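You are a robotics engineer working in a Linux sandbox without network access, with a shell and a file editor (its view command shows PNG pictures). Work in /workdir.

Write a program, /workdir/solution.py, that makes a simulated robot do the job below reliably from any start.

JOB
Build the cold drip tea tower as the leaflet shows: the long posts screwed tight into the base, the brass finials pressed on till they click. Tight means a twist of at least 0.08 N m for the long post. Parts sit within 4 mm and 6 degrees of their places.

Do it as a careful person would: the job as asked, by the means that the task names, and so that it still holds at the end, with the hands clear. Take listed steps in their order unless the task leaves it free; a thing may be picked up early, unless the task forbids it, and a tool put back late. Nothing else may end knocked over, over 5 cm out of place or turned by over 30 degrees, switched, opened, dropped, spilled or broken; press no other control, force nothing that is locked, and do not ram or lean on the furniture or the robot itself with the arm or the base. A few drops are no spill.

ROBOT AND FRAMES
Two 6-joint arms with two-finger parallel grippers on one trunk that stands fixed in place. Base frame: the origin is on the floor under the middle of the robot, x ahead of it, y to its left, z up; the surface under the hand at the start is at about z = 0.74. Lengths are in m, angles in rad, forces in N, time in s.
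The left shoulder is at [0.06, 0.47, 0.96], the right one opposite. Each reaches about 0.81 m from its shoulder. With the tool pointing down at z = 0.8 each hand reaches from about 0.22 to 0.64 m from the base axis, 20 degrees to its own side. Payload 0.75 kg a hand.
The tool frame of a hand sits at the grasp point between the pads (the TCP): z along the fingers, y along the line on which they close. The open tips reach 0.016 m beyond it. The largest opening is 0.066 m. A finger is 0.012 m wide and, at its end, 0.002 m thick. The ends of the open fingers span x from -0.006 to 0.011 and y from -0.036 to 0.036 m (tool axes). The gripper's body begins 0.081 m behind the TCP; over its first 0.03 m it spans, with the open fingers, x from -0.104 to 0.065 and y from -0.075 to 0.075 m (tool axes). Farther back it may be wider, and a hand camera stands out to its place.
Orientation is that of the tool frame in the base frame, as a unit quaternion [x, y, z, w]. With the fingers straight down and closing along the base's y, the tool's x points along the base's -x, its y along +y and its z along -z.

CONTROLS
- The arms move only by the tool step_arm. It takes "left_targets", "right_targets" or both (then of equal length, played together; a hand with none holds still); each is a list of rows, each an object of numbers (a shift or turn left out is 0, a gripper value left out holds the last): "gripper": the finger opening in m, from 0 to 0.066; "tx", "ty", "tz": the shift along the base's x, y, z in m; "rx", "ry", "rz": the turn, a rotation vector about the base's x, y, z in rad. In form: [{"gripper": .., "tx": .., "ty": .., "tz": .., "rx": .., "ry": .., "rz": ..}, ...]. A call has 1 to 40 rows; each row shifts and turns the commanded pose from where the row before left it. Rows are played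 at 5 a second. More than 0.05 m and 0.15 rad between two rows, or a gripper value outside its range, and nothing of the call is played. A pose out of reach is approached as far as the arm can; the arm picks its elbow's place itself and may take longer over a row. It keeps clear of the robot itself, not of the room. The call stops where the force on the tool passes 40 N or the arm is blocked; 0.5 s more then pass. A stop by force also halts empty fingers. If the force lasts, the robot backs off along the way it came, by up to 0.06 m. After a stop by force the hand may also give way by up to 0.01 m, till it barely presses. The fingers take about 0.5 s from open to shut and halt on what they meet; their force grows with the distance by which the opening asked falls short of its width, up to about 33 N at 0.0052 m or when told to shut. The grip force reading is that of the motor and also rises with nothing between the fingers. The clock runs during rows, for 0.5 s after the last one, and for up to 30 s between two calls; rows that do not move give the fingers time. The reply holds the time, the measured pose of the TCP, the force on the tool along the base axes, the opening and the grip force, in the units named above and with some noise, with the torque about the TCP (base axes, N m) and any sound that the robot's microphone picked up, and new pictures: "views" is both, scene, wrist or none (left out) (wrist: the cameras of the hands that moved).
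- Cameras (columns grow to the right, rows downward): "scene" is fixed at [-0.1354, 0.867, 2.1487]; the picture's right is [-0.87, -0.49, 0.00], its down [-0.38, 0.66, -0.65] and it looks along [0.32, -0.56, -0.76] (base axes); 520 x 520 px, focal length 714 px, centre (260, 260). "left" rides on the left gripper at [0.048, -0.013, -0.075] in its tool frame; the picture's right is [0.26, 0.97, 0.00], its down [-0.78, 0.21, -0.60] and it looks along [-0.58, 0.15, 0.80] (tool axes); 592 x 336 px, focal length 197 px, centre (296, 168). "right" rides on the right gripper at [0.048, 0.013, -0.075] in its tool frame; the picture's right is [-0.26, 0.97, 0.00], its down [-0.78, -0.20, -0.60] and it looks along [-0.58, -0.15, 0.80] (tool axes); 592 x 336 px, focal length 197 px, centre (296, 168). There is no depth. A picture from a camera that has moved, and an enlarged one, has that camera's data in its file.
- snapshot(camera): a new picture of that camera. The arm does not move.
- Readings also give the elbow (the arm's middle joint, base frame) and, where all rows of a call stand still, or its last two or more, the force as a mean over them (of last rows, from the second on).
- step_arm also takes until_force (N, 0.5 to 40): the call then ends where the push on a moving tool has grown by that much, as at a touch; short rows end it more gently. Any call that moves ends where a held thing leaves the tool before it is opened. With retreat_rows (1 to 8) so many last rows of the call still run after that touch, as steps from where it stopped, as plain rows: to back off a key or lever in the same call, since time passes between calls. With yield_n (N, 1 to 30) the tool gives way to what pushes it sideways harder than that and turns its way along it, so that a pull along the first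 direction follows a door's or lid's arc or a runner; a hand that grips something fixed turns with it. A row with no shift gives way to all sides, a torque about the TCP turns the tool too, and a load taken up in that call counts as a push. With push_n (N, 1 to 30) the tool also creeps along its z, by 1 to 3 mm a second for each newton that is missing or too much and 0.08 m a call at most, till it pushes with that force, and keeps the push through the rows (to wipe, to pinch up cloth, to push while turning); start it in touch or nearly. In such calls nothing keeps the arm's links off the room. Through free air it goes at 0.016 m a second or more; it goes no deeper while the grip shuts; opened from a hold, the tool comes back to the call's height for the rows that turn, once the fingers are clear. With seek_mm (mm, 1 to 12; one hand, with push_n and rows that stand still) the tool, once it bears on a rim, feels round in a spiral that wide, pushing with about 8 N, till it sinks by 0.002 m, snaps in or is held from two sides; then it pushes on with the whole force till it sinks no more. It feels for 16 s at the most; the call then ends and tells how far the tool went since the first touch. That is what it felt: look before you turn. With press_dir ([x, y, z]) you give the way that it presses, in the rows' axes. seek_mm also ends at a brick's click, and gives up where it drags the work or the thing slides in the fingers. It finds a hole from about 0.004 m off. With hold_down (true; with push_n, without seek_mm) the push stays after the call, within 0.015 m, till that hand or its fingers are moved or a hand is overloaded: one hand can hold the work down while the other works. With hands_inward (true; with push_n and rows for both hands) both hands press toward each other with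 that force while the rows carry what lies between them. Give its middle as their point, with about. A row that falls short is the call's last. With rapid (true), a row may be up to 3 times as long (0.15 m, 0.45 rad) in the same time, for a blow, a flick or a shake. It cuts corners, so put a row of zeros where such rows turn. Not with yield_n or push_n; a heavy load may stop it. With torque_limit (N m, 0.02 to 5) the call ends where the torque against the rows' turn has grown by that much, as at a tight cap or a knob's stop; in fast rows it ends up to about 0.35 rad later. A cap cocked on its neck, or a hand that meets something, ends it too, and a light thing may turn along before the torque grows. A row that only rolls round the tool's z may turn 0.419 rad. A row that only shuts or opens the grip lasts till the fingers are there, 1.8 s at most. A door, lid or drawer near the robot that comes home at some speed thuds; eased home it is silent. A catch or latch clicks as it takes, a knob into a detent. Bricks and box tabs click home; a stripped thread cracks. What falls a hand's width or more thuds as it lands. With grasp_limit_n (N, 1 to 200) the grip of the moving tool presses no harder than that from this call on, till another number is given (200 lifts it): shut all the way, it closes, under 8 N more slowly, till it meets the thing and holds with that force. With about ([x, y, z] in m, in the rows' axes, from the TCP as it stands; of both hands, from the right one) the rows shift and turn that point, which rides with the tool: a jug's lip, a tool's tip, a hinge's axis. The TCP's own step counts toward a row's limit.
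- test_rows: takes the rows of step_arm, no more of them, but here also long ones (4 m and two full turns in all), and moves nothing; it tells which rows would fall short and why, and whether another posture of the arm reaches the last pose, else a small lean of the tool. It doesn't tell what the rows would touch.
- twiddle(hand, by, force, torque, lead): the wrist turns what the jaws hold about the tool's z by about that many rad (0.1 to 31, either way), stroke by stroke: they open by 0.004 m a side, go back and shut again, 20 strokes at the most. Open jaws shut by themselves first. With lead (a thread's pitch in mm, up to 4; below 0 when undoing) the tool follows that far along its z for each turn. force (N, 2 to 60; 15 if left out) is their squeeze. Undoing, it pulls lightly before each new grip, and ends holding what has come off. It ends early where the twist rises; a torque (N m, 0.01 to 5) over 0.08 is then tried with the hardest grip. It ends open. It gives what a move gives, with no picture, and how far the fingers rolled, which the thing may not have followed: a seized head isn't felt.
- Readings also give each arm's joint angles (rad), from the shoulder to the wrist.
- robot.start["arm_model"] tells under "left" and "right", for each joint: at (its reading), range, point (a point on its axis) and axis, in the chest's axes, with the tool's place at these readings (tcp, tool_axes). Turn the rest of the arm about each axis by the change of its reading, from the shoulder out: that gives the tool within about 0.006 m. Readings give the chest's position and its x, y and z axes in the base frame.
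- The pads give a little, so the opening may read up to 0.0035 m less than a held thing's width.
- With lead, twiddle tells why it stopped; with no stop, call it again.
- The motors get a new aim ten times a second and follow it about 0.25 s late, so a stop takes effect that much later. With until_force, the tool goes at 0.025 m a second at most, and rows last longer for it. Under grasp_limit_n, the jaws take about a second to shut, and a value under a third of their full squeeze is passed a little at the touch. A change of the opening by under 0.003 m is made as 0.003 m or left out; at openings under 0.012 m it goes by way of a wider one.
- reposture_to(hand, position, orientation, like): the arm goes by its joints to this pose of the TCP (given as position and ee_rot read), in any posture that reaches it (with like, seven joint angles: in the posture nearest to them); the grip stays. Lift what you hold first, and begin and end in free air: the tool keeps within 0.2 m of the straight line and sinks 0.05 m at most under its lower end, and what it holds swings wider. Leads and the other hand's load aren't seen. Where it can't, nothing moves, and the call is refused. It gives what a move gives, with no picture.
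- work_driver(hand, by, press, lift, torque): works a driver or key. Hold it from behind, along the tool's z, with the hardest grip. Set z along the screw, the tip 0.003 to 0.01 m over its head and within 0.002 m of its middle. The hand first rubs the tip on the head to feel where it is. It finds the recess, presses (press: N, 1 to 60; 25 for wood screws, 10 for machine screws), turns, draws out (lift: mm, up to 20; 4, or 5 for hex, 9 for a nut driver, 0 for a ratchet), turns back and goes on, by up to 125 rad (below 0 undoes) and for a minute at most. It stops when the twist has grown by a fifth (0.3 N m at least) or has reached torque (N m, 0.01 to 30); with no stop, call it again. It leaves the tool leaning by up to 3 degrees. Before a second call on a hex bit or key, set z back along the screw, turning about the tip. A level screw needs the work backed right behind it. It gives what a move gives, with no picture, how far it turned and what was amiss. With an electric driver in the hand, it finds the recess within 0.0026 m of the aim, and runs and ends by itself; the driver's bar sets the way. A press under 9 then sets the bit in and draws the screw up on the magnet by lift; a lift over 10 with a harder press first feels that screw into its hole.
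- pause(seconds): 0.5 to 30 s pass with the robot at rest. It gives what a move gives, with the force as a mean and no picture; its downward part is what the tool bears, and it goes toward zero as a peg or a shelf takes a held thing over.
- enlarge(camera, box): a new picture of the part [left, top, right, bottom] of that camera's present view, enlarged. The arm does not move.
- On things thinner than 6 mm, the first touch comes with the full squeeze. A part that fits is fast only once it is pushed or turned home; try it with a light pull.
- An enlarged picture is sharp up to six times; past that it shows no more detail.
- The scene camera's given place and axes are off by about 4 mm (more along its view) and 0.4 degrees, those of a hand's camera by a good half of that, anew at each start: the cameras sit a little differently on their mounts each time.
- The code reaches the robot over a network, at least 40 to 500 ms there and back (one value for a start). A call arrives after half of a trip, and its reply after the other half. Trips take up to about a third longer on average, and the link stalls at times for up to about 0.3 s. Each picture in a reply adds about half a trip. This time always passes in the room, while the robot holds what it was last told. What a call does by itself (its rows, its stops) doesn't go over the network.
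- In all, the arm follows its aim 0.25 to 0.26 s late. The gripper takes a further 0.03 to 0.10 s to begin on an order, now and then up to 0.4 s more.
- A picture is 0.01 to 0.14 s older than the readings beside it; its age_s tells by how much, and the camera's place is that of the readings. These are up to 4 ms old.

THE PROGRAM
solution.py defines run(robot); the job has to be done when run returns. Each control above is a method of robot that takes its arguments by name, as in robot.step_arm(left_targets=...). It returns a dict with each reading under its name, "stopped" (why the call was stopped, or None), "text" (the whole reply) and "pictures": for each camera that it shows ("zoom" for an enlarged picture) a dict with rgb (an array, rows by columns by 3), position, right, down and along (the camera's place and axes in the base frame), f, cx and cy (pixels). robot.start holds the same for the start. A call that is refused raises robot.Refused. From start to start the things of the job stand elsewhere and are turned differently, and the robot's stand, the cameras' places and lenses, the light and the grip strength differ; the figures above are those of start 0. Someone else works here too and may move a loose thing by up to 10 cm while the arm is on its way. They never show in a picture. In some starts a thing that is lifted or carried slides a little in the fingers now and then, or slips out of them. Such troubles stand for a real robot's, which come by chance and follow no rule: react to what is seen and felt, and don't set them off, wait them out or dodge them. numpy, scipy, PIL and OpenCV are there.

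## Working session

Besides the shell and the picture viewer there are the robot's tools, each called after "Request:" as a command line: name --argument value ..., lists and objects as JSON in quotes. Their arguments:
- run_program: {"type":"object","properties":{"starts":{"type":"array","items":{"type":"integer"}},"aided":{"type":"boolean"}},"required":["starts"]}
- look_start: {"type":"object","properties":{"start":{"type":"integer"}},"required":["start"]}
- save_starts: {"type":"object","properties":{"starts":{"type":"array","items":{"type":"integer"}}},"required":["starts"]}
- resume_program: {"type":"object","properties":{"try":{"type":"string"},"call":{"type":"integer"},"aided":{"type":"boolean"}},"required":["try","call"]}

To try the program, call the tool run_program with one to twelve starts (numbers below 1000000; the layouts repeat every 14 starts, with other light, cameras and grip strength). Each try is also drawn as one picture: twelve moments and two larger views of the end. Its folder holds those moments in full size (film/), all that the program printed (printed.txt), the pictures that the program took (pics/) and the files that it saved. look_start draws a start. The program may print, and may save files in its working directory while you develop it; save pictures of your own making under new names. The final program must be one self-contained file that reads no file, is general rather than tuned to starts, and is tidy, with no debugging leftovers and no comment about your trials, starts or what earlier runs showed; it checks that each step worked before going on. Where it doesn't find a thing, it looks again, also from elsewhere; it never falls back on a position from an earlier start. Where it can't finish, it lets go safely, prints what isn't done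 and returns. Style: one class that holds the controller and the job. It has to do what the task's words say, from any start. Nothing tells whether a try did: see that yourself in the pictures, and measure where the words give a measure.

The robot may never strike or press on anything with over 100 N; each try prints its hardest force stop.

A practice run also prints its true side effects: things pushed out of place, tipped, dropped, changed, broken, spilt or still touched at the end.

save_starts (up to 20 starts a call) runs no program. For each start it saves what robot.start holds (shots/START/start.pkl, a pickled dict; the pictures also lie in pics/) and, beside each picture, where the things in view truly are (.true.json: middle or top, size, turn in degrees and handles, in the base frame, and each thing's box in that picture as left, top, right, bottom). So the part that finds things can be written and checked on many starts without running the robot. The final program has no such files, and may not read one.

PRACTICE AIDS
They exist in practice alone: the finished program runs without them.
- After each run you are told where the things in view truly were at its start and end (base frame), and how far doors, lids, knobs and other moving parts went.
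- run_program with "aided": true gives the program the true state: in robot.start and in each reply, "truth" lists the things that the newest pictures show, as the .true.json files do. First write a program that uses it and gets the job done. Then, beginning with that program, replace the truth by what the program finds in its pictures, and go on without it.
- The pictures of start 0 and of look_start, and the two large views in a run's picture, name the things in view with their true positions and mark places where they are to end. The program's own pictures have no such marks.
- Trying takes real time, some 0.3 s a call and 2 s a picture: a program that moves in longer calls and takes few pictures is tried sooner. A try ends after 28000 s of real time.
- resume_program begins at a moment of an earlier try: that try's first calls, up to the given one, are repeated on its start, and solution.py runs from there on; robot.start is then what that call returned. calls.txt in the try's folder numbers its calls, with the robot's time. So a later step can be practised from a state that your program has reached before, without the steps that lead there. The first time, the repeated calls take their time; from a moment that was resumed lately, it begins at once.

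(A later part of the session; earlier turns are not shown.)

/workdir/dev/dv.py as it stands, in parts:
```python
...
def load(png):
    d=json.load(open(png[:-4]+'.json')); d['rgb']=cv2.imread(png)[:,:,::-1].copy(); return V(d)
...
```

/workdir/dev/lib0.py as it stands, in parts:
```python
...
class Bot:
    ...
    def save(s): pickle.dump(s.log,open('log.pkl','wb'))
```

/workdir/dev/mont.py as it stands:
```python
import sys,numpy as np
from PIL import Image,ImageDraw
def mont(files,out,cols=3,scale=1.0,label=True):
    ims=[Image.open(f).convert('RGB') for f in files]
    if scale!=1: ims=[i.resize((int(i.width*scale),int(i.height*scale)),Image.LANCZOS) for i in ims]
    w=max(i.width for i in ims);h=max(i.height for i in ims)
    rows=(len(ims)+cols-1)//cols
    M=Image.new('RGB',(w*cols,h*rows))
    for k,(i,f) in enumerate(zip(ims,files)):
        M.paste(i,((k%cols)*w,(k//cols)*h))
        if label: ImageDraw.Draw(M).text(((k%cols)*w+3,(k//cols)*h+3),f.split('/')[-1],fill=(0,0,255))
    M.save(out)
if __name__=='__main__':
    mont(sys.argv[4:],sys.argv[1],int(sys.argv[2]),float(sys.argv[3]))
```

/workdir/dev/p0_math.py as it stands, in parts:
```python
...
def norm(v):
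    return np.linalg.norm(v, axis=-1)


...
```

Request:
run_program --starts '[14,15,16,17,18,19,21,22,23,25,26,27]' --aided true

```text
start 14: the program ran to its end; ended at 324 s after 209 calls; force stops 0; side effects: none; picture: runs/023_start14/film.png
truly, at the start (base frame, m): ring shelf middle [0.52, 0.215, 0.767], turned -90.0 degrees; ring shelf middle [0.34, 0.115, 0.767], turned -90.0 degrees; short post middle [0.47, -0.24, 0.802], turned -90.0 degrees; short post middle [0.47, -0.31, 0.802], turned -90.0 degrees; short post middle [0.47, -0.38, 0.802], turned -90.0 degrees; tea flask middle [0.469, -0.464, 0.795], turned -35.0 degrees; leaf glass middle [0.328, -0.265, 0.786], turned -173.0 degrees; water globe middle [0.35, -0.44, 0.817], turned -90.0 degrees; globe lid middle [0.595, 0.084, 0.765], turned 177.0 degrees; long post middle [0.565, -0.24, 0.836], turned 90.0 degrees; brass finial middle [0.473, 0.082, 0.763], turned -36.0 degrees; long post middle [0.565, -0.31, 0.836], turned 90.0 degrees; brass finial middle [0.406, 0.268, 0.763], turned -88.0 degrees; long post middle [0.565, -0.38, 0.836], turned 90.0 degrees; brass finial middle [0.287, -0.035, 0.763], turned 145.0 degrees; tower base middle [0.435, -0.09, 0.761], turned -90.0 degrees
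truly, at the end (base frame, m): ring shelf middle [0.52, 0.215, 0.767], turned -90.0 degrees; ring shelf middle [0.34, 0.115, 0.767], turned -90.0 degrees; short post middle [0.47, -0.24, 0.802], turned -90.0 degrees; short post middle [0.47, -0.31, 0.802], turned -90.0 degrees; short post middle [0.47, -0.38, 0.802], turned -90.0 degrees; tea flask middle [0.469, -0.464, 0.795], turned -35.0 degrees; leaf glass middle [0.328, -0.265, 0.786], turned -173.0 degrees; water globe middle [0.35, -0.44, 0.817], turned -90.0 degrees; globe lid middle [0.595, 0.084, 0.765], turned 177.0 degrees; long post middle [0.565, -0.24, 0.836], turned 90.0 degrees; brass finial middle [0.473, 0.082, 0.763], turned -36.0 degrees; long post middle [0.565, -0.31, 0.836], turned 90.0 degrees; brass finial middle [0.406, 0.268, 0.763], turned -88.0 degrees; long post middle [0.565, -0.38, 0.836], turned 90.0 degrees; brass finial middle [0.287, -0.035, 0.763], turned 145.0 degrees; tower base middle [0.435, -0.09, 0.761], turned -90.0 degrees

start 15: the program crashed; ended at 11 s after 13 calls; force stops 0; side effects: none; picture: runs/023_start15/film.png
truly, at the start (base frame, m): ring shelf middle [0.52, 0.315, 0.767], turned -90.0 degrees; ring shelf middle [0.34, 0.215, 0.767], turned -90.0 degrees; short post middle [0.47, -0.14, 0.802], turned -90.0 degrees; short post middle [0.47, -0.21, 0.802], turned -90.0 degrees; short post middle [0.47, -0.28, 0.802], turned -90.0 degrees; tea flask middle [0.32, -0.198, 0.795], turned 7.0 degrees; leaf glass middle [0.485, -0.367, 0.786], turned -18.0 degrees; water globe middle [0.35, -0.34, 0.817], turned -90.0 degrees; globe lid middle [0.298, 0.071, 0.765], turned 71.0 degrees; long post middle [0.565, -0.14, 0.836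], turned 90.0 degrees; brass finial middle [0.456, 0.199, 0.763], turned 82.0 degrees; long post middle [0.565, -0.21, 0.836], turned 90.0 degrees; brass finial middle [0.406, 0.335, 0.763], turned 83.0 degrees; long post middle [0.565, -0.28, 0.836], turned 90.0 degrees; brass finial middle [0.514, 0.15, 0.763], turned -148.0 degrees; wiper cage middle [0.47, -0.8, 0.775], turned -90.0 degrees
truly, at the end (base frame, m): ring shelf middle [0.52, 0.315, 0.767], turned -90.0 degrees; ring shelf middle [0.34, 0.215, 0.767], turned -90.0 degrees; short post middle [0.47, -0.14, 0.802], turned -90.0 degrees; short post middle [0.47, -0.21, 0.802], turned -90.0 degrees; short post middle [0.47, -0.28, 0.802], turned -90.0 degrees; tea flask middle [0.32, -0.198, 0.795], turned 7.0 degrees; leaf glass middle [0.485, -0.367, 0.786], turned -18.0 degrees; water globe middle [0.35, -0.34, 0.817], turned -90.0 degrees; globe lid middle [0.298, 0.071, 0.765], turned 71.0 degrees; long post middle [0.565, -0.14, 0.836], turned 90.0 degrees; brass finial middle [0.456, 0.199, 0.763], turned 82.0 degrees; long post middle [0.565, -0.21, 0.836], turned 90.0 degrees; brass finial middle [0.406, 0.335, 0.763], turned 83.0 degrees; long post middle [0.565, -0.28, 0.836], turned 90.0 degrees; brass finial middle [0.514, 0.15, 0.763], turned -148.0 degrees
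Traceback (most recent call last):
  File "solution.py", line 1469, in run
    B=[t['centre'][:2] for t in list(T.values())+robot.start['truth'] if t['name']=='tower base'][0]
      ~~~~~~~~~~~~~~~~~~~~~~~~~~~~~~~~~~~~~~~~~~~~~~~~~~~~~~~~~~~~~~~~~~~~~~~~~~~~~~~~~~~~~~~~~~~^^^
IndexError: list index out of range

start 16: the program ran to its end; ended at 338 s after 212 calls; force stops 0; side effects: none; picture: runs/023_start16/film.png
truly, at the start (base frame, m): ring shelf middle [0.57, 0.315, 0.767], turned -90.0 degrees; ring shelf middle [0.39, 0.215, 0.767], turned -90.0 degrees; short post middle [0.52, -0.14, 0.802], turned -90.0 degrees; short post middle [0.52, -0.21, 0.802], turned -90.0 degrees; short post middle [0.52, -0.28, 0.802], turned -90.0 degrees; tea flask middle [0.358, -0.16, 0.795], turned -166.0 degrees; leaf glass middle [0.517, -0.36, 0.786], turned 86.0 degrees; water globe middle [0.344, -0.413, 0.803], turned -109.0 degrees; globe lid middle [0.625, -0.03, 0.765], turned -90.0 degrees; long post middle [0.615, -0.14, 0.836], turned 90.0 degrees; brass finial middle [0.35, 0.053, 0.763], turned 49.0 degrees; long post middle [0.615, -0.21, 0.836], turned 90.0 degrees; brass finial middle [0.666, 0.165, 0.763], turned 161.0 degrees; long post middle [0.615, -0.28, 0.836], turned 90.0 degrees; brass finial middle [0.51, 0.148, 0.763], turned -174.0 degrees; tower base middle [0.485, 0.01, 0.761], turned -90.0 degrees
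truly, at the end (base frame, m): ring shelf middle [0.57, 0.315, 0.767], turned -90.0 degrees; ring shelf middle [0.39, 0.215, 0.767], turned -90.0 degrees; short post middle [0.52, -0.14, 0.802], turned -90.0 degrees; short post middle [0.52, -0.21, 0.802], turned -90.0 degrees; short post middle [0.52, -0.28, 0.802], turned -90.0 degrees; tea flask middle [0.358, -0.16, 0.795], turned -166.0 degrees; leaf glass middle [0.517, -0.36, 0.786], turned 86.0 degrees; water globe middle [0.344, -0.413, 0.803], turned -109.0 degrees; globe lid middle [0.625, -0.03, 0.765], turned -90.0 degrees; long post middle [0.615, -0.14, 0.836], turned 90.0 degrees; brass finial middle [0.35, 0.053, 0.763], turned 49.0 degrees; long post middle [0.615, -0.21, 0.836], turned 90.0 degrees; brass finial middle [0.666, 0.165, 0.763], turned 161.0 degrees; long post middle [0.615, -0.28, 0.836], turned 90.0 degrees; brass finial middle [0.51, 0.148, 0.763], turned -174.0 degrees; tower base middle [0.485, 0.01, 0.761], turned -90.0 degrees

start 17: the program crashed; ended at 13 s after 13 calls; force stops 0; side effects: none; picture: runs/023_start17/film.png
truly, at the start (base frame, m): ring shelf middle [0.57, 0.315, 0.767], turned -90.0 degrees; ring shelf middle [0.39, 0.215, 0.767], turned -90.0 degrees; short post middle [0.52, -0.14, 0.802], turned -90.0 degrees; short post middle [0.52, -0.21, 0.802], turned -90.0 degrees; short post middle [0.52, -0.28, 0.802], turned -90.0 degrees; tea flask middle [0.335, -0.013, 0.795], turned -65.0 degrees; leaf glass middle [0.583, -0.387, 0.786], turned 34.0 degrees; water globe middle [0.423, -0.21, 0.813], turned -170.0 degrees; globe lid middle [0.625, -0.03, 0.765], turned -90.0 degrees; long post middle [0.615, -0.14, 0.836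], turned 90.0 degrees; brass finial middle [0.443, 0.329, 0.763], turned 5.0 degrees; long post middle [0.615, -0.21, 0.836], turned 90.0 degrees; brass finial middle [0.549, 0.145, 0.763], turned 26.0 degrees; long post middle [0.615, -0.28, 0.836], turned 90.0 degrees; brass finial middle [0.369, 0.089, 0.763], turned -168.0 degrees; wiper cage middle [0.52, -0.8, 0.775], turned -90.0 degrees
truly, at the end (base frame, m): ring shelf middle [0.57, 0.315, 0.767], turned -90.0 degrees; ring shelf middle [0.39, 0.215, 0.767], turned -90.0 degrees; short post middle [0.52, -0.14, 0.802], turned -90.0 degrees; short post middle [0.52, -0.21, 0.802], turned -90.0 degrees; short post middle [0.52, -0.28, 0.802], turned -90.0 degrees; tea flask middle [0.335, -0.013, 0.795], turned -65.0 degrees; leaf glass middle [0.583, -0.387, 0.786], turned 34.0 degrees; water globe middle [0.423, -0.21, 0.813], turned -170.0 degrees; globe lid middle [0.625, -0.03, 0.765], turned -90.0 degrees; long post middle [0.615, -0.14, 0.836], turned 90.0 degrees; brass finial middle [0.443, 0.329, 0.763], turned 5.0 degrees; long post middle [0.615, -0.21, 0.836], turned 90.0 degrees; brass finial middle [0.549, 0.145, 0.763], turned 26.0 degrees; long post middle [0.615, -0.28, 0.836], turned 90.0 degrees; brass finial middle [0.369, 0.089, 0.763], turned -168.0 degrees
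Traceback (most recent call last):
  File "solution.py", line 1469, in run
    B=[t['centre'][:2] for t in list(T.values())+robot.start['truth'] if t['name']=='tower base'][0]
      ~~~~~~~~~~~~~~~~~~~~~~~~~~~~~~~~~~~~~~~~~~~~~~~~~~~~~~~~~~~~~~~~~~~~~~~~~~~~~~~~~~~~~~~~~~~^^^
IndexError: list index out of range

start 18: the program ran to its end; ended at 407 s after 218 calls; force stops 0; side effects: none; picture: runs/023_start18/film.png
truly, at the start (base frame, m): ring shelf middle [0.57, 0.215, 0.767], turned -90.0 degrees; ring shelf middle [0.39, 0.115, 0.767], turned -90.0 degrees; short post middle [0.52, -0.24, 0.802], turned -90.0 degrees; short post middle [0.52, -0.31, 0.802], turned -90.0 degrees; short post middle [0.52, -0.38, 0.802], turned -90.0 degrees; tea flask middle [0.335, -0.141, 0.795], turned 163.0 degrees; leaf glass middle [0.44, -0.354, 0.786], turned 24.0 degrees; water globe middle [0.328, -0.466, 0.813], turned 81.0 degrees; globe lid middle [0.538, 0.078, 0.765], turned -56.0 degrees; long post middle [0.615, -0.24, 0.836], turned 90.0 degrees; brass finial middle [0.656, 0.104, 0.763], turned -57.0 degrees; long post middle [0.615, -0.31, 0.836], turned 90.0 degrees; brass finial middle [0.359, -0.019, 0.763], turned 45.0 degrees; long post middle [0.615, -0.38, 0.836], turned 90.0 degrees; brass finial middle [0.656, -0.34, 0.763], turned 95.0 degrees; tower base middle [0.485, -0.09, 0.761], turned -90.0 degrees
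truly, at the end (base frame, m): ring shelf middle [0.57, 0.215, 0.767], turned -90.0 degrees; ring shelf middle [0.39, 0.115, 0.767], turned -90.0 degrees; short post middle [0.52, -0.24, 0.802], turned -90.0 degrees; short post middle [0.52, -0.31, 0.802], turned -90.0 degrees; short post middle [0.52, -0.38, 0.802], turned -90.0 degrees; tea flask middle [0.335, -0.141, 0.795], turned 163.0 degrees; leaf glass middle [0.44, -0.354, 0.786], turned 24.0 degrees; water globe middle [0.328, -0.466, 0.813], turned 81.0 degrees; globe lid middle [0.538, 0.078, 0.765], turned -56.0 degrees; long post middle [0.615, -0.24, 0.836], turned 90.0 degrees; brass finial middle [0.656, 0.104, 0.763], turned -57.0 degrees; long post middle [0.615, -0.31, 0.836], turned 90.0 degrees; brass finial middle [0.359, -0.019, 0.763], turned 45.0 degrees; long post middle [0.615, -0.38, 0.836], turned 90.0 degrees; brass finial middle [0.656, -0.34, 0.763], turned 95.0 degrees; tower base middle [0.485, -0.09, 0.761], turned -90.0 degrees

start 19: the program ran to its end; ended at 314 s after 212 calls; force stops 0; side effects: none; picture: runs/023_start19/film.png
truly, at the start (base frame, m): ring shelf middle [0.57, 0.365, 0.767], turned -90.0 degrees; ring shelf middle [0.39, 0.265, 0.767], turned -90.0 degrees; short post middle [0.52, -0.09, 0.802], turned -90.0 degrees; short post middle [0.52, -0.16, 0.802], turned -90.0 degrees; short post middle [0.52, -0.23, 0.802], turned -90.0 degrees; tea flask middle [0.33, 0.047, 0.795], turned -110.0 degrees; leaf glass middle [0.514, -0.321, 0.786], turned -82.0 degrees; water globe middle [0.379, -0.169, 0.813], turned -97.0 degrees; globe lid middle [0.35, -0.067, 0.765], turned -142.0 degrees; long post middle [0.615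, -0.09, 0.836], turned 90.0 degrees; brass finial middle [0.664, 0.212, 0.763], turned 111.0 degrees; long post middle [0.615, -0.16, 0.836], turned 90.0 degrees; brass finial middle [0.502, 0.23, 0.763], turned 72.0 degrees; long post middle [0.615, -0.23, 0.836], turned 90.0 degrees; brass finial middle [0.574, 0.247, 0.763], turned -56.0 degrees; tower base middle [0.485, 0.06, 0.761], turned -90.0 degrees
truly, at the end (base frame, m): ring shelf middle [0.57, 0.365, 0.767], turned -90.0 degrees; ring shelf middle [0.39, 0.265, 0.767], turned -90.0 degrees; short post middle [0.52, -0.09, 0.802], turned -90.0 degrees; short post middle [0.52, -0.16, 0.802], turned -90.0 degrees; short post middle [0.52, -0.23, 0.802], turned -90.0 degrees; tea flask middle [0.33, 0.047, 0.795], turned -110.0 degrees; leaf glass middle [0.514, -0.321, 0.786], turned -82.0 degrees; water globe middle [0.473, -0.191, 0.793], turned -96.0 degrees; globe lid middle [0.35, -0.067, 0.765], turned -142.0 degrees; long post middle [0.615, -0.09, 0.836], turned 90.0 degrees; brass finial middle [0.664, 0.212, 0.763], turned 111.0 degrees; long post middle [0.615, -0.16, 0.836], turned 90.0 degrees; brass finial middle [0.502, 0.23, 0.763], turned 72.0 degrees; long post middle [0.615, -0.23, 0.836], turned 90.0 degrees; brass finial middle [0.574, 0.247, 0.763], turned -56.0 degrees; tower base middle [0.485, 0.06, 0.761], turned -90.0 degrees

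start 21: the program crashed; ended at 14 s after 13 calls; force stops 0; side effects: none; picture: runs/023_start21/film.png
truly, at the start (base frame, m): ring shelf middle [0.57, 0.365, 0.767], turned -90.0 degrees; ring shelf middle [0.39, 0.265, 0.767], turned -90.0 degrees; short post middle [0.52, -0.09, 0.802], turned -90.0 degrees; short post middle [0.52, -0.16, 0.802], turned -90.0 degrees; short post middle [0.52, -0.23, 0.802], turned -90.0 degrees; tea flask middle [0.38, -0.09, 0.795], turned -90.0 degrees; leaf glass middle [0.311, 0.079, 0.786], turned 178.0 degrees; water globe middle [0.452, -0.357, 0.803], turned -178.0 degrees; globe lid middle [0.625, 0.02, 0.765], turned -90.0 degrees; long post middle [0.615, -0.09, 0.836], turned 90.0 degrees; brass finial middle [0.554, 0.22, 0.763], turned -157.0 degrees; long post middle [0.615, -0.16, 0.836], turned 90.0 degrees; brass finial middle [0.63, 0.165, 0.763], turned 90.0 degrees; long post middle [0.615, -0.23, 0.836], turned 90.0 degrees; brass finial middle [0.606, 0.253, 0.763], turned -97.0 degrees; wiper cage middle [0.52, -0.75, 0.775], turned -90.0 degrees
truly, at the end (base frame, m): ring shelf middle [0.57, 0.365, 0.767], turned -90.0 degrees; ring shelf middle [0.39, 0.265, 0.767], turned -90.0 degrees; short post middle [0.52, -0.09, 0.802], turned -90.0 degrees; short post middle [0.52, -0.16, 0.802], turned -90.0 degrees; short post middle [0.52, -0.23, 0.802], turned -90.0 degrees; tea flask middle [0.38, -0.09, 0.795], turned -90.0 degrees; leaf glass middle [0.311, 0.079, 0.786], turned 178.0 degrees; water globe middle [0.452, -0.357, 0.803], turned -178.0 degrees; globe lid middle [0.625, 0.02, 0.765], turned -90.0 degrees; long post middle [0.615, -0.09, 0.836],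 turned 90.0 degrees; brass finial middle [0.554, 0.22, 0.763], turned -157.0 degrees; long post middle [0.615, -0.16, 0.836], turned 90.0 degrees; brass finial middle [0.63, 0.165, 0.763], turned 90.0 degrees; long post middle [0.615, -0.23, 0.836], turned 90.0 degrees; brass finial middle [0.606, 0.253, 0.763], turned -97.0 degrees
Traceback (most recent call last):
  File "solution.py", line 1469, in run
    B=[t['centre'][:2] for t in list(T.values())+robot.start['truth'] if t['name']=='tower base'][0]
      ~~~~~~~~~~~~~~~~~~~~~~~~~~~~~~~~~~~~~~~~~~~~~~~~~~~~~~~~~~~~~~~~~~~~~~~~~~~~~~~~~~~~~~~~~~~^^^
IndexError: list index out of range

start 22: the program ran to its end; ended at 377 s after 207 calls; force stops 0; side effects: none; picture: runs/023_start22/film.png
truly, at the start (base frame, m): ring shelf middle [0.57, 0.365, 0.767], turned -90.0 degrees; ring shelf middle [0.39, 0.265, 0.767], turned -90.0 degrees; short post middle [0.52, -0.09, 0.802], turned -90.0 degrees; short post middle [0.52, -0.16, 0.802], turned -90.0 degrees; short post middle [0.52, -0.23, 0.802], turned -90.0 degrees; tea flask middle [0.336, 0.004, 0.795], turned -177.0 degrees; leaf glass middle [0.529, -0.316, 0.786], turned -101.0 degrees; water globe middle [0.432, -0.198, 0.813], turned -91.0 degrees; globe lid middle [0.625, 0.02, 0.765], turned -90.0 degrees; long post middle [0.615, -0.09, 0.836], turned 90.0 degrees; brass finial middle [0.511, 0.219, 0.763], turned -163.0 degrees; long post middle [0.615, -0.16, 0.836], turned 90.0 degrees; brass finial middle [0.601, 0.203, 0.763], turned -120.0 degrees; long post middle [0.615, -0.23, 0.836], turned 90.0 degrees; brass finial middle [0.569, 0.256, 0.763], turned 7.0 degrees; tower base middle [0.485, 0.06,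 0.761], turned -90.0 degrees
truly, at the end (base frame, m): ring shelf middle [0.57, 0.365, 0.767], turned -90.0 degrees; ring shelf middle [0.39, 0.265, 0.767], turned -90.0 degrees; short post middle [0.52, -0.09, 0.802], turned -90.0 degrees; short post middle [0.52, -0.16, 0.802], turned -90.0 degrees; short post middle [0.52, -0.23, 0.802], turned -90.0 degrees; tea flask middle [0.336, 0.004, 0.795], turned -177.0 degrees; leaf glass middle [0.529, -0.316, 0.786], turned -101.0 degrees; water globe middle [0.432, -0.198, 0.813], turned -91.0 degrees; globe lid middle [0.625, 0.02, 0.765], turned -90.0 degrees; long post middle [0.615, -0.09, 0.836], turned 90.0 degrees; brass finial middle [0.511, 0.219, 0.763], turned -163.0 degrees; long post middle [0.615, -0.16, 0.836], turned 90.0 degrees; brass finial middle [0.601, 0.203, 0.763], turned -120.0 degrees; long post middle [0.615, -0.23, 0.836], turned 90.0 degrees; brass finial middle [0.569, 0.256, 0.763], turned 7.0 degrees; tower base middle [0.485, 0.06, 0.761], turned -90.0 degrees

start 23: the program ran to its end; ended at 351 s after 215 calls; force stops 0; side effects: none; picture: runs/023_start23/film.png
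truly, at the start (base frame, m): ring shelf middle [0.57, 0.365, 0.767], turned -90.0 degrees; ring shelf middle [0.39, 0.265, 0.767], turned -90.0 degrees; short post middle [0.52, -0.09, 0.802], turned -90.0 degrees; short post middle [0.52, -0.16, 0.802], turned -90.0 degrees; short post middle [0.52, -0.23, 0.802], turned -90.0 degrees; tea flask middle [0.32, -0.16, 0.795], turned 176.0 degrees; leaf glass middle [0.595, -0.328, 0.786], turned -42.0 degrees; water globe middle [0.45, -0.341, 0.813], turned -163.0 degrees; globe lid middle [0.321, 0.043, 0.765], turned -4.0 degrees; long post middle [0.615, -0.09, 0.836], turned 90.0 degrees; brass finial middle [0.701, 0.207, 0.751], turned -125.0 degrees; long post middle [0.615, -0.16, 0.836], turned 90.0 degrees; brass finial middle [0.454, 0.423, 0.763], turned 55.0 degrees; long post middle [0.615, -0.23, 0.836], turned 90.0 degrees; brass finial middle [0.63, 0.105, 0.763], turned 90.0 degrees; tower base middle [0.485, 0.06, 0.761], turned -90.0 degrees
truly, at the end (base frame, m): ring shelf middle [0.57, 0.365, 0.767], turned -90.0 degrees; ring shelf middle [0.39, 0.265, 0.767], turned -90.0 degrees; short post middle [0.52, -0.09, 0.802], turned -90.0 degrees; short post middle [0.52, -0.16, 0.802], turned -90.0 degrees; short post middle [0.52, -0.23, 0.802], turned -90.0 degrees; tea flask middle [0.32, -0.16, 0.795], turned 176.0 degrees; leaf glass middle [0.595, -0.328, 0.786], turned -42.0 degrees; water globe middle [0.45, -0.341, 0.813], turned -163.0 degrees; long post middle [0.615, -0.09, 0.836], turned 90.0 degrees; brass finial middle [0.701, 0.207, 0.751], turned -125.0 degrees; long post middle [0.615, -0.16, 0.836], turned 90.0 degrees; brass finial middle [0.454, 0.423, 0.763],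 turned 55.0 degrees; long post middle [0.615, -0.23, 0.836], turned 90.0 degrees; brass finial middle [0.63, 0.105, 0.763], turned 90.0 degrees; tower base middle [0.485, 0.06, 0.761], turned -90.0 degrees; drip tower board middle [0.485, 0.06, 0.765], turned -90.0 degrees

start 25: the program ran to its end; ended at 347 s after 212 calls; force stops 0; side effects: none; picture: runs/023_start25/film.png
truly, at the start (base frame, m): ring shelf middle [0.52, 0.315, 0.767], turned -90.0 degrees; ring shelf middle [0.34, 0.215, 0.767], turned -90.0 degrees; short post middle [0.47, -0.14, 0.802], turned -90.0 degrees; short post middle [0.47, -0.21, 0.802], turned -90.0 degrees; short post middle [0.47, -0.28, 0.802], turned -90.0 degrees; tea flask middle [0.282, -0.123, 0.795], turned 114.0 degrees; leaf glass middle [0.27, 0.006, 0.786], turned -51.0 degrees; water globe middle [0.295, -0.384, 0.813], turned -46.0 degrees; globe lid middle [0.575, -0.03, 0.765], turned -90.0 degrees; long post middle [0.565, -0.14, 0.836], turned 90.0 degrees; brass finial middle [0.493, 0.153, 0.763], turned -19.0 degrees; long post middle [0.565, -0.21, 0.836], turned 90.0 degrees; brass finial middle [0.671, 0.176, 0.753], turned -21.0 degrees; long post middle [0.565, -0.28, 0.836], turned 90.0 degrees; brass finial middle [0.58, 0.055, 0.763], turned 90.0 degrees; tower base middle [0.435, 0.01, 0.761], turned -90.0 degrees
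truly, at the end (base frame, m): ring shelf middle [0.52, 0.315, 0.767], turned -90.0 degrees; ring shelf middle [0.34, 0.215, 0.767], turned -90.0 degrees; short post middle [0.47, -0.14, 0.802], turned -90.0 degrees; short post middle [0.47, -0.21, 0.802], turned -90.0 degrees; tea flask middle [0.282, -0.123, 0.795], turned 114.0 degrees; leaf glass middle [0.27, 0.006, 0.786], turned -51.0 degrees; globe lid middle [0.575, -0.03, 0.765], turned -90.0 degrees; long post middle [0.565, -0.14, 0.836], turned 90.0 degrees; brass finial middle [0.493, 0.153, 0.763], turned -19.0 degrees; long post middle [0.565, -0.21, 0.836], turned 90.0 degrees; brass finial middle [0.671, 0.176, 0.753], turned -21.0 degrees; long post middle [0.565, -0.28, 0.836], turned 90.0 degrees; brass finial middle [0.58, 0.055, 0.763], turned 90.0 degrees; tower base middle [0.435, 0.01, 0.761], turned -90.0 degrees; drip tower board middle [0.435, 0.01, 0.765], turned -90.0 degrees; drip tower leaflet middle [0.779, 0.127, 0.873], turned -89.0 degrees

start 26: the program crashed; ended at 18 s after 13 calls; force stops 0; side effects: none; picture: runs/023_start26/film.png
truly, at the start (base frame, m): ring shelf middle [0.57, 0.365, 0.767], turned -90.0 degrees; ring shelf middle [0.39, 0.265, 0.767], turned -90.0 degrees; short post middle [0.52, -0.09, 0.802], turned -90.0 degrees; short post middle [0.52, -0.16, 0.802], turned -90.0 degrees; short post middle [0.52, -0.23, 0.802], turned -90.0 degrees; tea flask middle [0.48, -0.365, 0.793], turned -138.0 degrees; leaf glass middle [0.395, -0.222, 0.786], turned 52.0 degrees; water globe middle [0.605, -0.317, 0.813], turned -85.0 degrees; globe lid middle [0.309, 0.021, 0.765], turned 110.0 degrees; long post middle [0.615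, -0.09, 0.836], turned 90.0 degrees; brass finial middle [0.665, 0.208, 0.763], turned 23.0 degrees; long post middle [0.615, -0.16, 0.836], turned 90.0 degrees; brass finial middle [0.566, 0.19, 0.763], turned 99.0 degrees; long post middle [0.615, -0.23, 0.836], turned 90.0 degrees; brass finial middle [0.504, 0.248, 0.763], turned -64.0 degrees; wiper cage middle [0.52, -0.75, 0.775], turned -90.0 degrees
truly, at the end (base frame, m): ring shelf middle [0.57, 0.365, 0.767], turned -90.0 degrees; ring shelf middle [0.39, 0.265, 0.767], turned -90.0 degrees; short post middle [0.52, -0.09, 0.802], turned -90.0 degrees; short post middle [0.52, -0.16, 0.802], turned -90.0 degrees; short post middle [0.52, -0.23, 0.802], turned -90.0 degrees; tea flask middle [0.48, -0.365, 0.793], turned -138.0 degrees; leaf glass middle [0.395, -0.222, 0.786], turned 52.0 degrees; water globe middle [0.605, -0.317, 0.813], turned -85.0 degrees; globe lid middle [0.309, 0.021, 0.765], turned 110.0 degrees; long post middle [0.615, -0.09, 0.836], turned 90.0 degrees; brass finial middle [0.665, 0.208, 0.763], turned 23.0 degrees; long post middle [0.615, -0.16, 0.836], turned 90.0 degrees; brass finial middle [0.566, 0.19, 0.763], turned 99.0 degrees; long post middle [0.615, -0.23, 0.836], turned 90.0 degrees; brass finial middle [0.504, 0.248, 0.763], turned -64.0 degrees
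Traceback (most recent call last):
  File "solution.py", line 1469, in run
    B=[t['centre'][:2] for t in list(T.values())+robot.start['truth'] if t['name']=='tower base'][0]
      ~~~~~~~~~~~~~~~~~~~~~~~~~~~~~~~~~~~~~~~~~~~~~~~~~~~~~~~~~~~~~~~~~~~~~~~~~~~~~~~~~~~~~~~~~~~^^^
IndexError: list index out of range

start 27: the program ran to its end; ended at 300 s after 209 calls; force stops 0; side effects: none; picture: runs/023_start27/film.png
truly, at the start (base frame, m): ring shelf middle [0.52, 0.315, 0.767], turned -90.0 degrees; ring shelf middle [0.34, 0.215, 0.767], turned -90.0 degrees; short post middle [0.47, -0.14, 0.802], turned -90.0 degrees; short post middle [0.47, -0.21, 0.802], turned -90.0 degrees; short post middle [0.47, -0.28, 0.802], turned -90.0 degrees; tea flask middle [0.29, -0.184, 0.795], turned 18.0 degrees; leaf glass middle [0.641, -0.351, 0.781], turned -121.0 degrees; water globe middle [0.448, -0.391, 0.813], turned -139.0 degrees; globe lid middle [0.497, 0.181, 0.765], turned -90.0 degrees; long post middle [0.565, -0.14, 0.836], turned 90.0 degrees; brass finial middle [0.618, 0.183, 0.763], turned -7.0 degrees; long post middle [0.565, -0.21, 0.836], turned 90.0 degrees; brass finial middle [0.58, 0.115, 0.763], turned 90.0 degrees; long post middle [0.565, -0.28, 0.836], turned 90.0 degrees; brass finial middle [0.324, -0.023, 0.763], turned -136.0 degrees; tower base middle [0.435, 0.01, 0.761], turned -90.0 degrees
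truly, at the end (base frame, m): ring shelf middle [0.52, 0.315, 0.767], turned -90.0 degrees; ring shelf middle [0.34, 0.215, 0.767], turned -90.0 degrees; short post middle [0.47, -0.14, 0.802], turned -90.0 degrees; short post middle [0.47, -0.21, 0.802], turned -90.0 degrees; short post middle [0.47, -0.28, 0.802], turned -90.0 degrees; leaf glass middle [0.641, -0.351, 0.781], turned -121.0 degrees; globe lid middle [0.497, 0.181, 0.765], turned -90.0 degrees; long post middle [0.565, -0.14, 0.836], turned 90.0 degrees; brass finial middle [0.618, 0.183, 0.763], turned -7.0 degrees; long post middle [0.565, -0.21, 0.836], turned 90.0 degrees; brass finial middle [0.58, 0.115, 0.763], turned 90.0 degrees; long post middle [0.565, -0.28, 0.836], turned 90.0 degrees; brass finial middle [0.324, -0.023, 0.763], turned -136.0 degrees; tower base middle [0.435, 0.01, 0.761], turned -90.0 degrees; drip tower board middle [0.435, 0.01, 0.765], turned -90.0 degrees; drip tower leaflet middle [0.761, 0.113, 0.873], turned -91.0 degrees
```

```bash
cd /workdir/dev; cat > a10.py <<'EOF'
import pickle,glob,numpy as np
np.set_printoptions(precision=2,suppress=True,linewidth=200)
R={}
for f in sorted(glob.glob('/workdir/runs/023_*/D.pkl')):
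    D=pickle.load(open(f,'rb'))
    for k,d in enumerate(D): R.setdefault((d[1],d[0],k%4),[]).append(np.r_[d[3],np.linalg.norm(d[4][:2])]*1e3)
for k in sorted(R):
    a=np.array(R[k]); h=np.hypot(a[:,0],a[:,1]); print(k,'horiz med %.2f p90 %.2f max %.2f'%(np.median(h),np.percentile(h,90),h.max()),'z mean %.1f sd %.1f'%(a[:,2].mean(),a[:,2].std()),'lean %.0f'%np.median(a[:,3]))
EOF
python3 a10.py; cat ../runs/023_start19/log.txt | head
```

```text
('joints', 50, 0) horiz med 0.82 p90 1.62 max 2.33 z mean -0.5 sd 0.8 lean 6
('joints', 50, 1) horiz med 0.62 p90 1.42 max 1.66 z mean 0.2 sd 0.8 lean 5
('joints', 50, 2) horiz med 0.73 p90 1.07 max 2.41 z mean 0.4 sd 0.6 lean 7
('joints', 50, 3) horiz med 0.61 p90 1.08 max 2.11 z mean 0.7 sd 0.5 lean 8
('joints', 95, 0) horiz med 0.68 p90 1.37 max 2.35 z mean -0.2 sd 0.9 lean 10
('joints', 95, 1) horiz med 0.87 p90 1.44 max 1.58 z mean -0.2 sd 0.7 lean 9
('joints', 95, 2) horiz med 0.76 p90 1.27 max 1.52 z mean -0.0 sd 0.9 lean 9
('joints', 95, 3) horiz med 0.66 p90 1.30 max 1.44 z mean 0.4 sd 0.7 lean 8
('nudge', 50, 0) horiz med 0.60 p90 1.31 max 1.63 z mean -0.7 sd 0.8 lean 3
('nudge', 50, 1) horiz med 0.80 p90 1.69 max 2.17 z mean -0.0 sd 0.8 lean 4
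('nudge', 50, 2) horiz med 0.83 p90 1.32 max 1.61 z mean -0.1 sd 0.7 lean 4
('nudge', 50, 3) horiz med 0.92 p90 1.51 max 1.98 z mean -0.1 sd 0.7 lean 4
('nudge', 95, 0) horiz med 0.80 p90 1.71 max 2.00 z mean -0.4 sd 1.0 lean 7
('nudge', 95, 1) horiz med 0.76 p90 1.77 max 2.28 z mean -0.5 sd 1.1 lean 7
('nudge', 95, 2) horiz med 0.75 p90 1.82 max 2.53 z mean -0.1 sd 0.8 lean 7
('nudge', 95, 3) horiz med 0.93 p90 2.05 max 2.49 z mean 0.1 sd 1.1 lean 6
('rows', 50, 0) horiz med 0.71 p90 1.46 max 1.76 z mean -0.4 sd 0.7 lean 5
('rows', 50, 1) horiz med 0.52 p90 1.33 max 1.40 z mean 0.2 sd 0.5 lean 5
('rows', 50, 2) horiz med 0.55 p90 0.92 max 1.09 z mean 0.1 sd 0.6 lean 6
('rows', 50, 3) horiz med 0.66 p90 1.26 max 2.68 z mean 0.5 sd 0.9 lean 6
('rows', 95, 0) horiz med 1.02 p90 1.51 max 2.26 z mean -1.2 sd 1.1 lean 13
('rows', 95, 1) horiz med 0.75 p90 1.48 max 1.88 z mean -0.1 sd 1.1 lean 10
('rows', 95, 2) horiz med 0.61 p90 1.29 max 2.38 z mean 0.0 sd 0.9 lean 8
('rows', 95, 3) horiz med 0.56 p90 1.18 max 1.84 z mean 0.6 sd 1.0 lean 9cat: ../runs/023_start19/log.txt: No such file or directory
```

View /workdir/runs/023_start19/film.png

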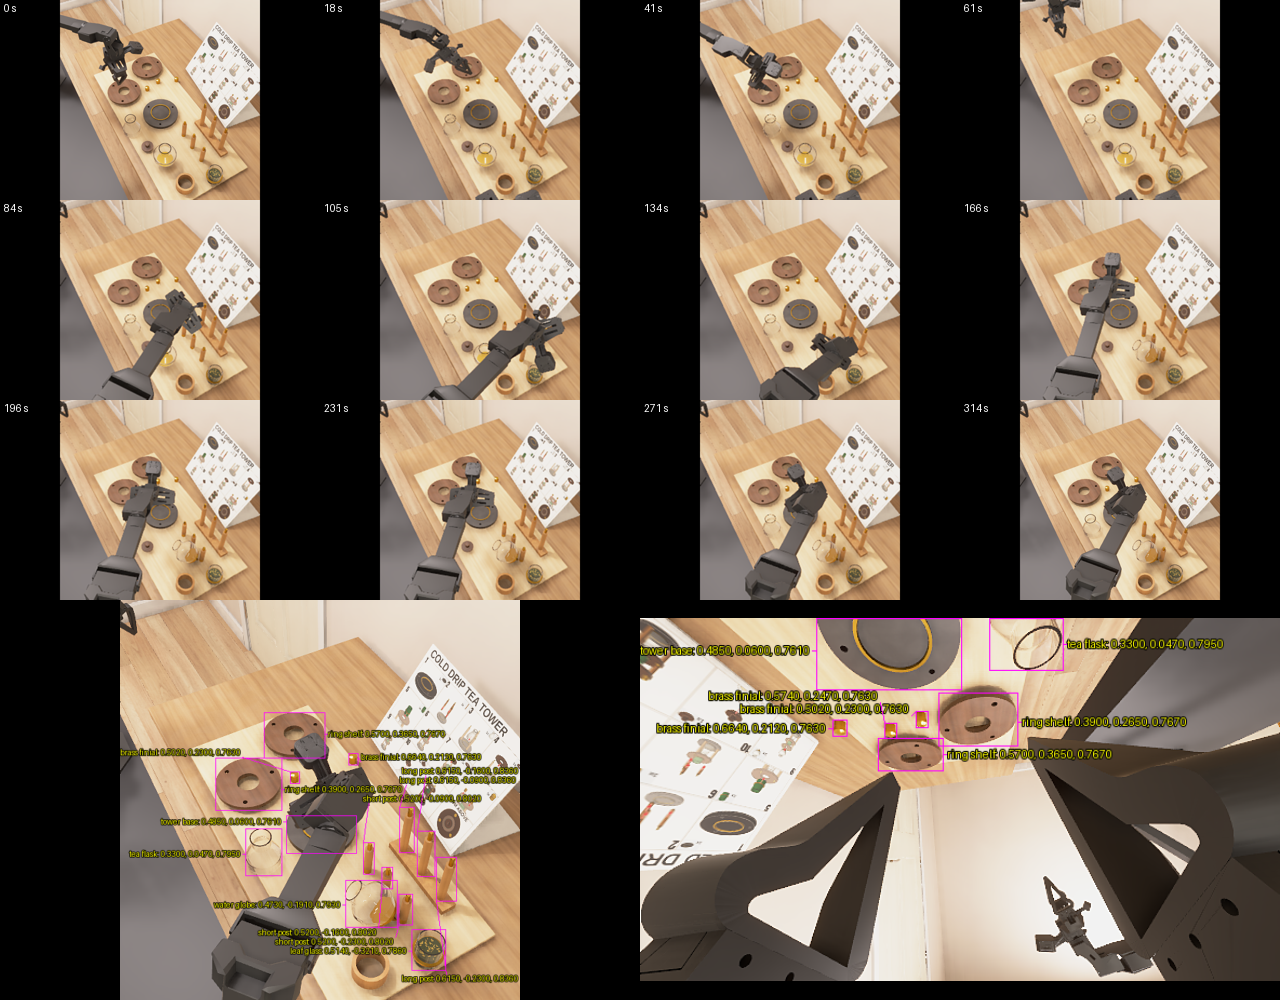

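```bash
cd /workdir/dev; cat > a11.py <<'EOF'
import pickle,glob,numpy as np
from PIL import Image
from mont import mont
for f in sorted(glob.glob('/workdir/runs/023_*/V.pkl')):
    V=pickle.load(open(f,'rb')); st=f.split('/')[-2][9:]
    print(st,[v['tag'] for v in V['views'][25:]],len(V['truth']))
    for k,v in enumerate(V['views']): Image.fromarray(v['pic']['rgb']).save(f'/tmp/v_{st}_{k:02d}_{v["tag"]}.png')
EOF
python3 a11.py; python3 mont.py /tmp/m.png 3 .8 /tmp/v_1[46]_*glass.png /tmp/v_27_*glass.png /tmp/v_1[46]_*globe.png /tmp/v_27_*globe.png /tmp/v_1[46]_*flask.png /tmp/v_27_*flask.png /tmp/v_2[35]_*finial.png
```

```text
14 ['flask', 'glass', 'globe', 'lid'] 19
16 ['flask', 'glass', 'globe', 'lid', 'finial'] 18
18 ['flask', 'glass', 'globe', 'lid', 'finial', 'finial'] 17
19 ['flask', 'glass', 'globe', 'lid', 'finial'] 18
22 ['flask', 'glass', 'globe', 'lid'] 18
23 ['flask', 'glass', 'globe', 'lid', 'finial', 'finial'] 19
25 ['flask', 'glass', 'globe', 'lid', 'finial'] 18
27 ['flask', 'glass', 'globe', 'lid'] 19
```

View /tmp/m.png

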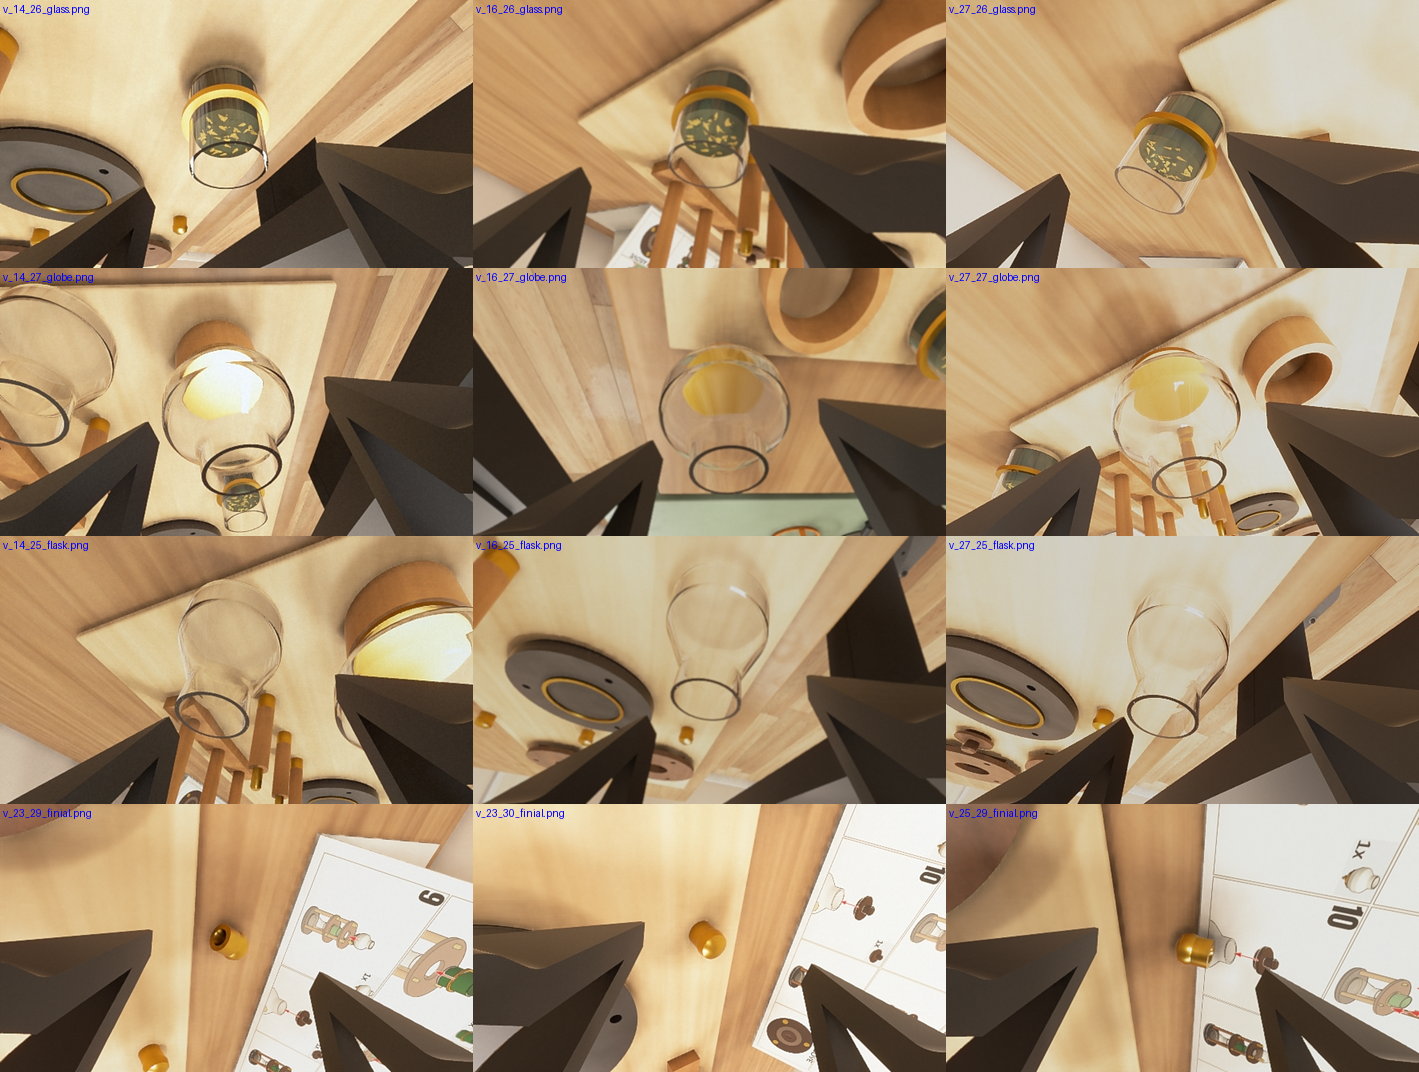

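```bash
cd /workdir/dev; python3 mont.py /tmp/m.png 4 .7 /tmp/v_14_0[2367]_tile.png /tmp/v_23_0[2378]_tile.png /tmp/v_25_0[1267]_tile.png;  python3 mont.py /tmp/m2.png 4 .6 /tmp/v_*_00_whole.png
```

```text
(no output)
```

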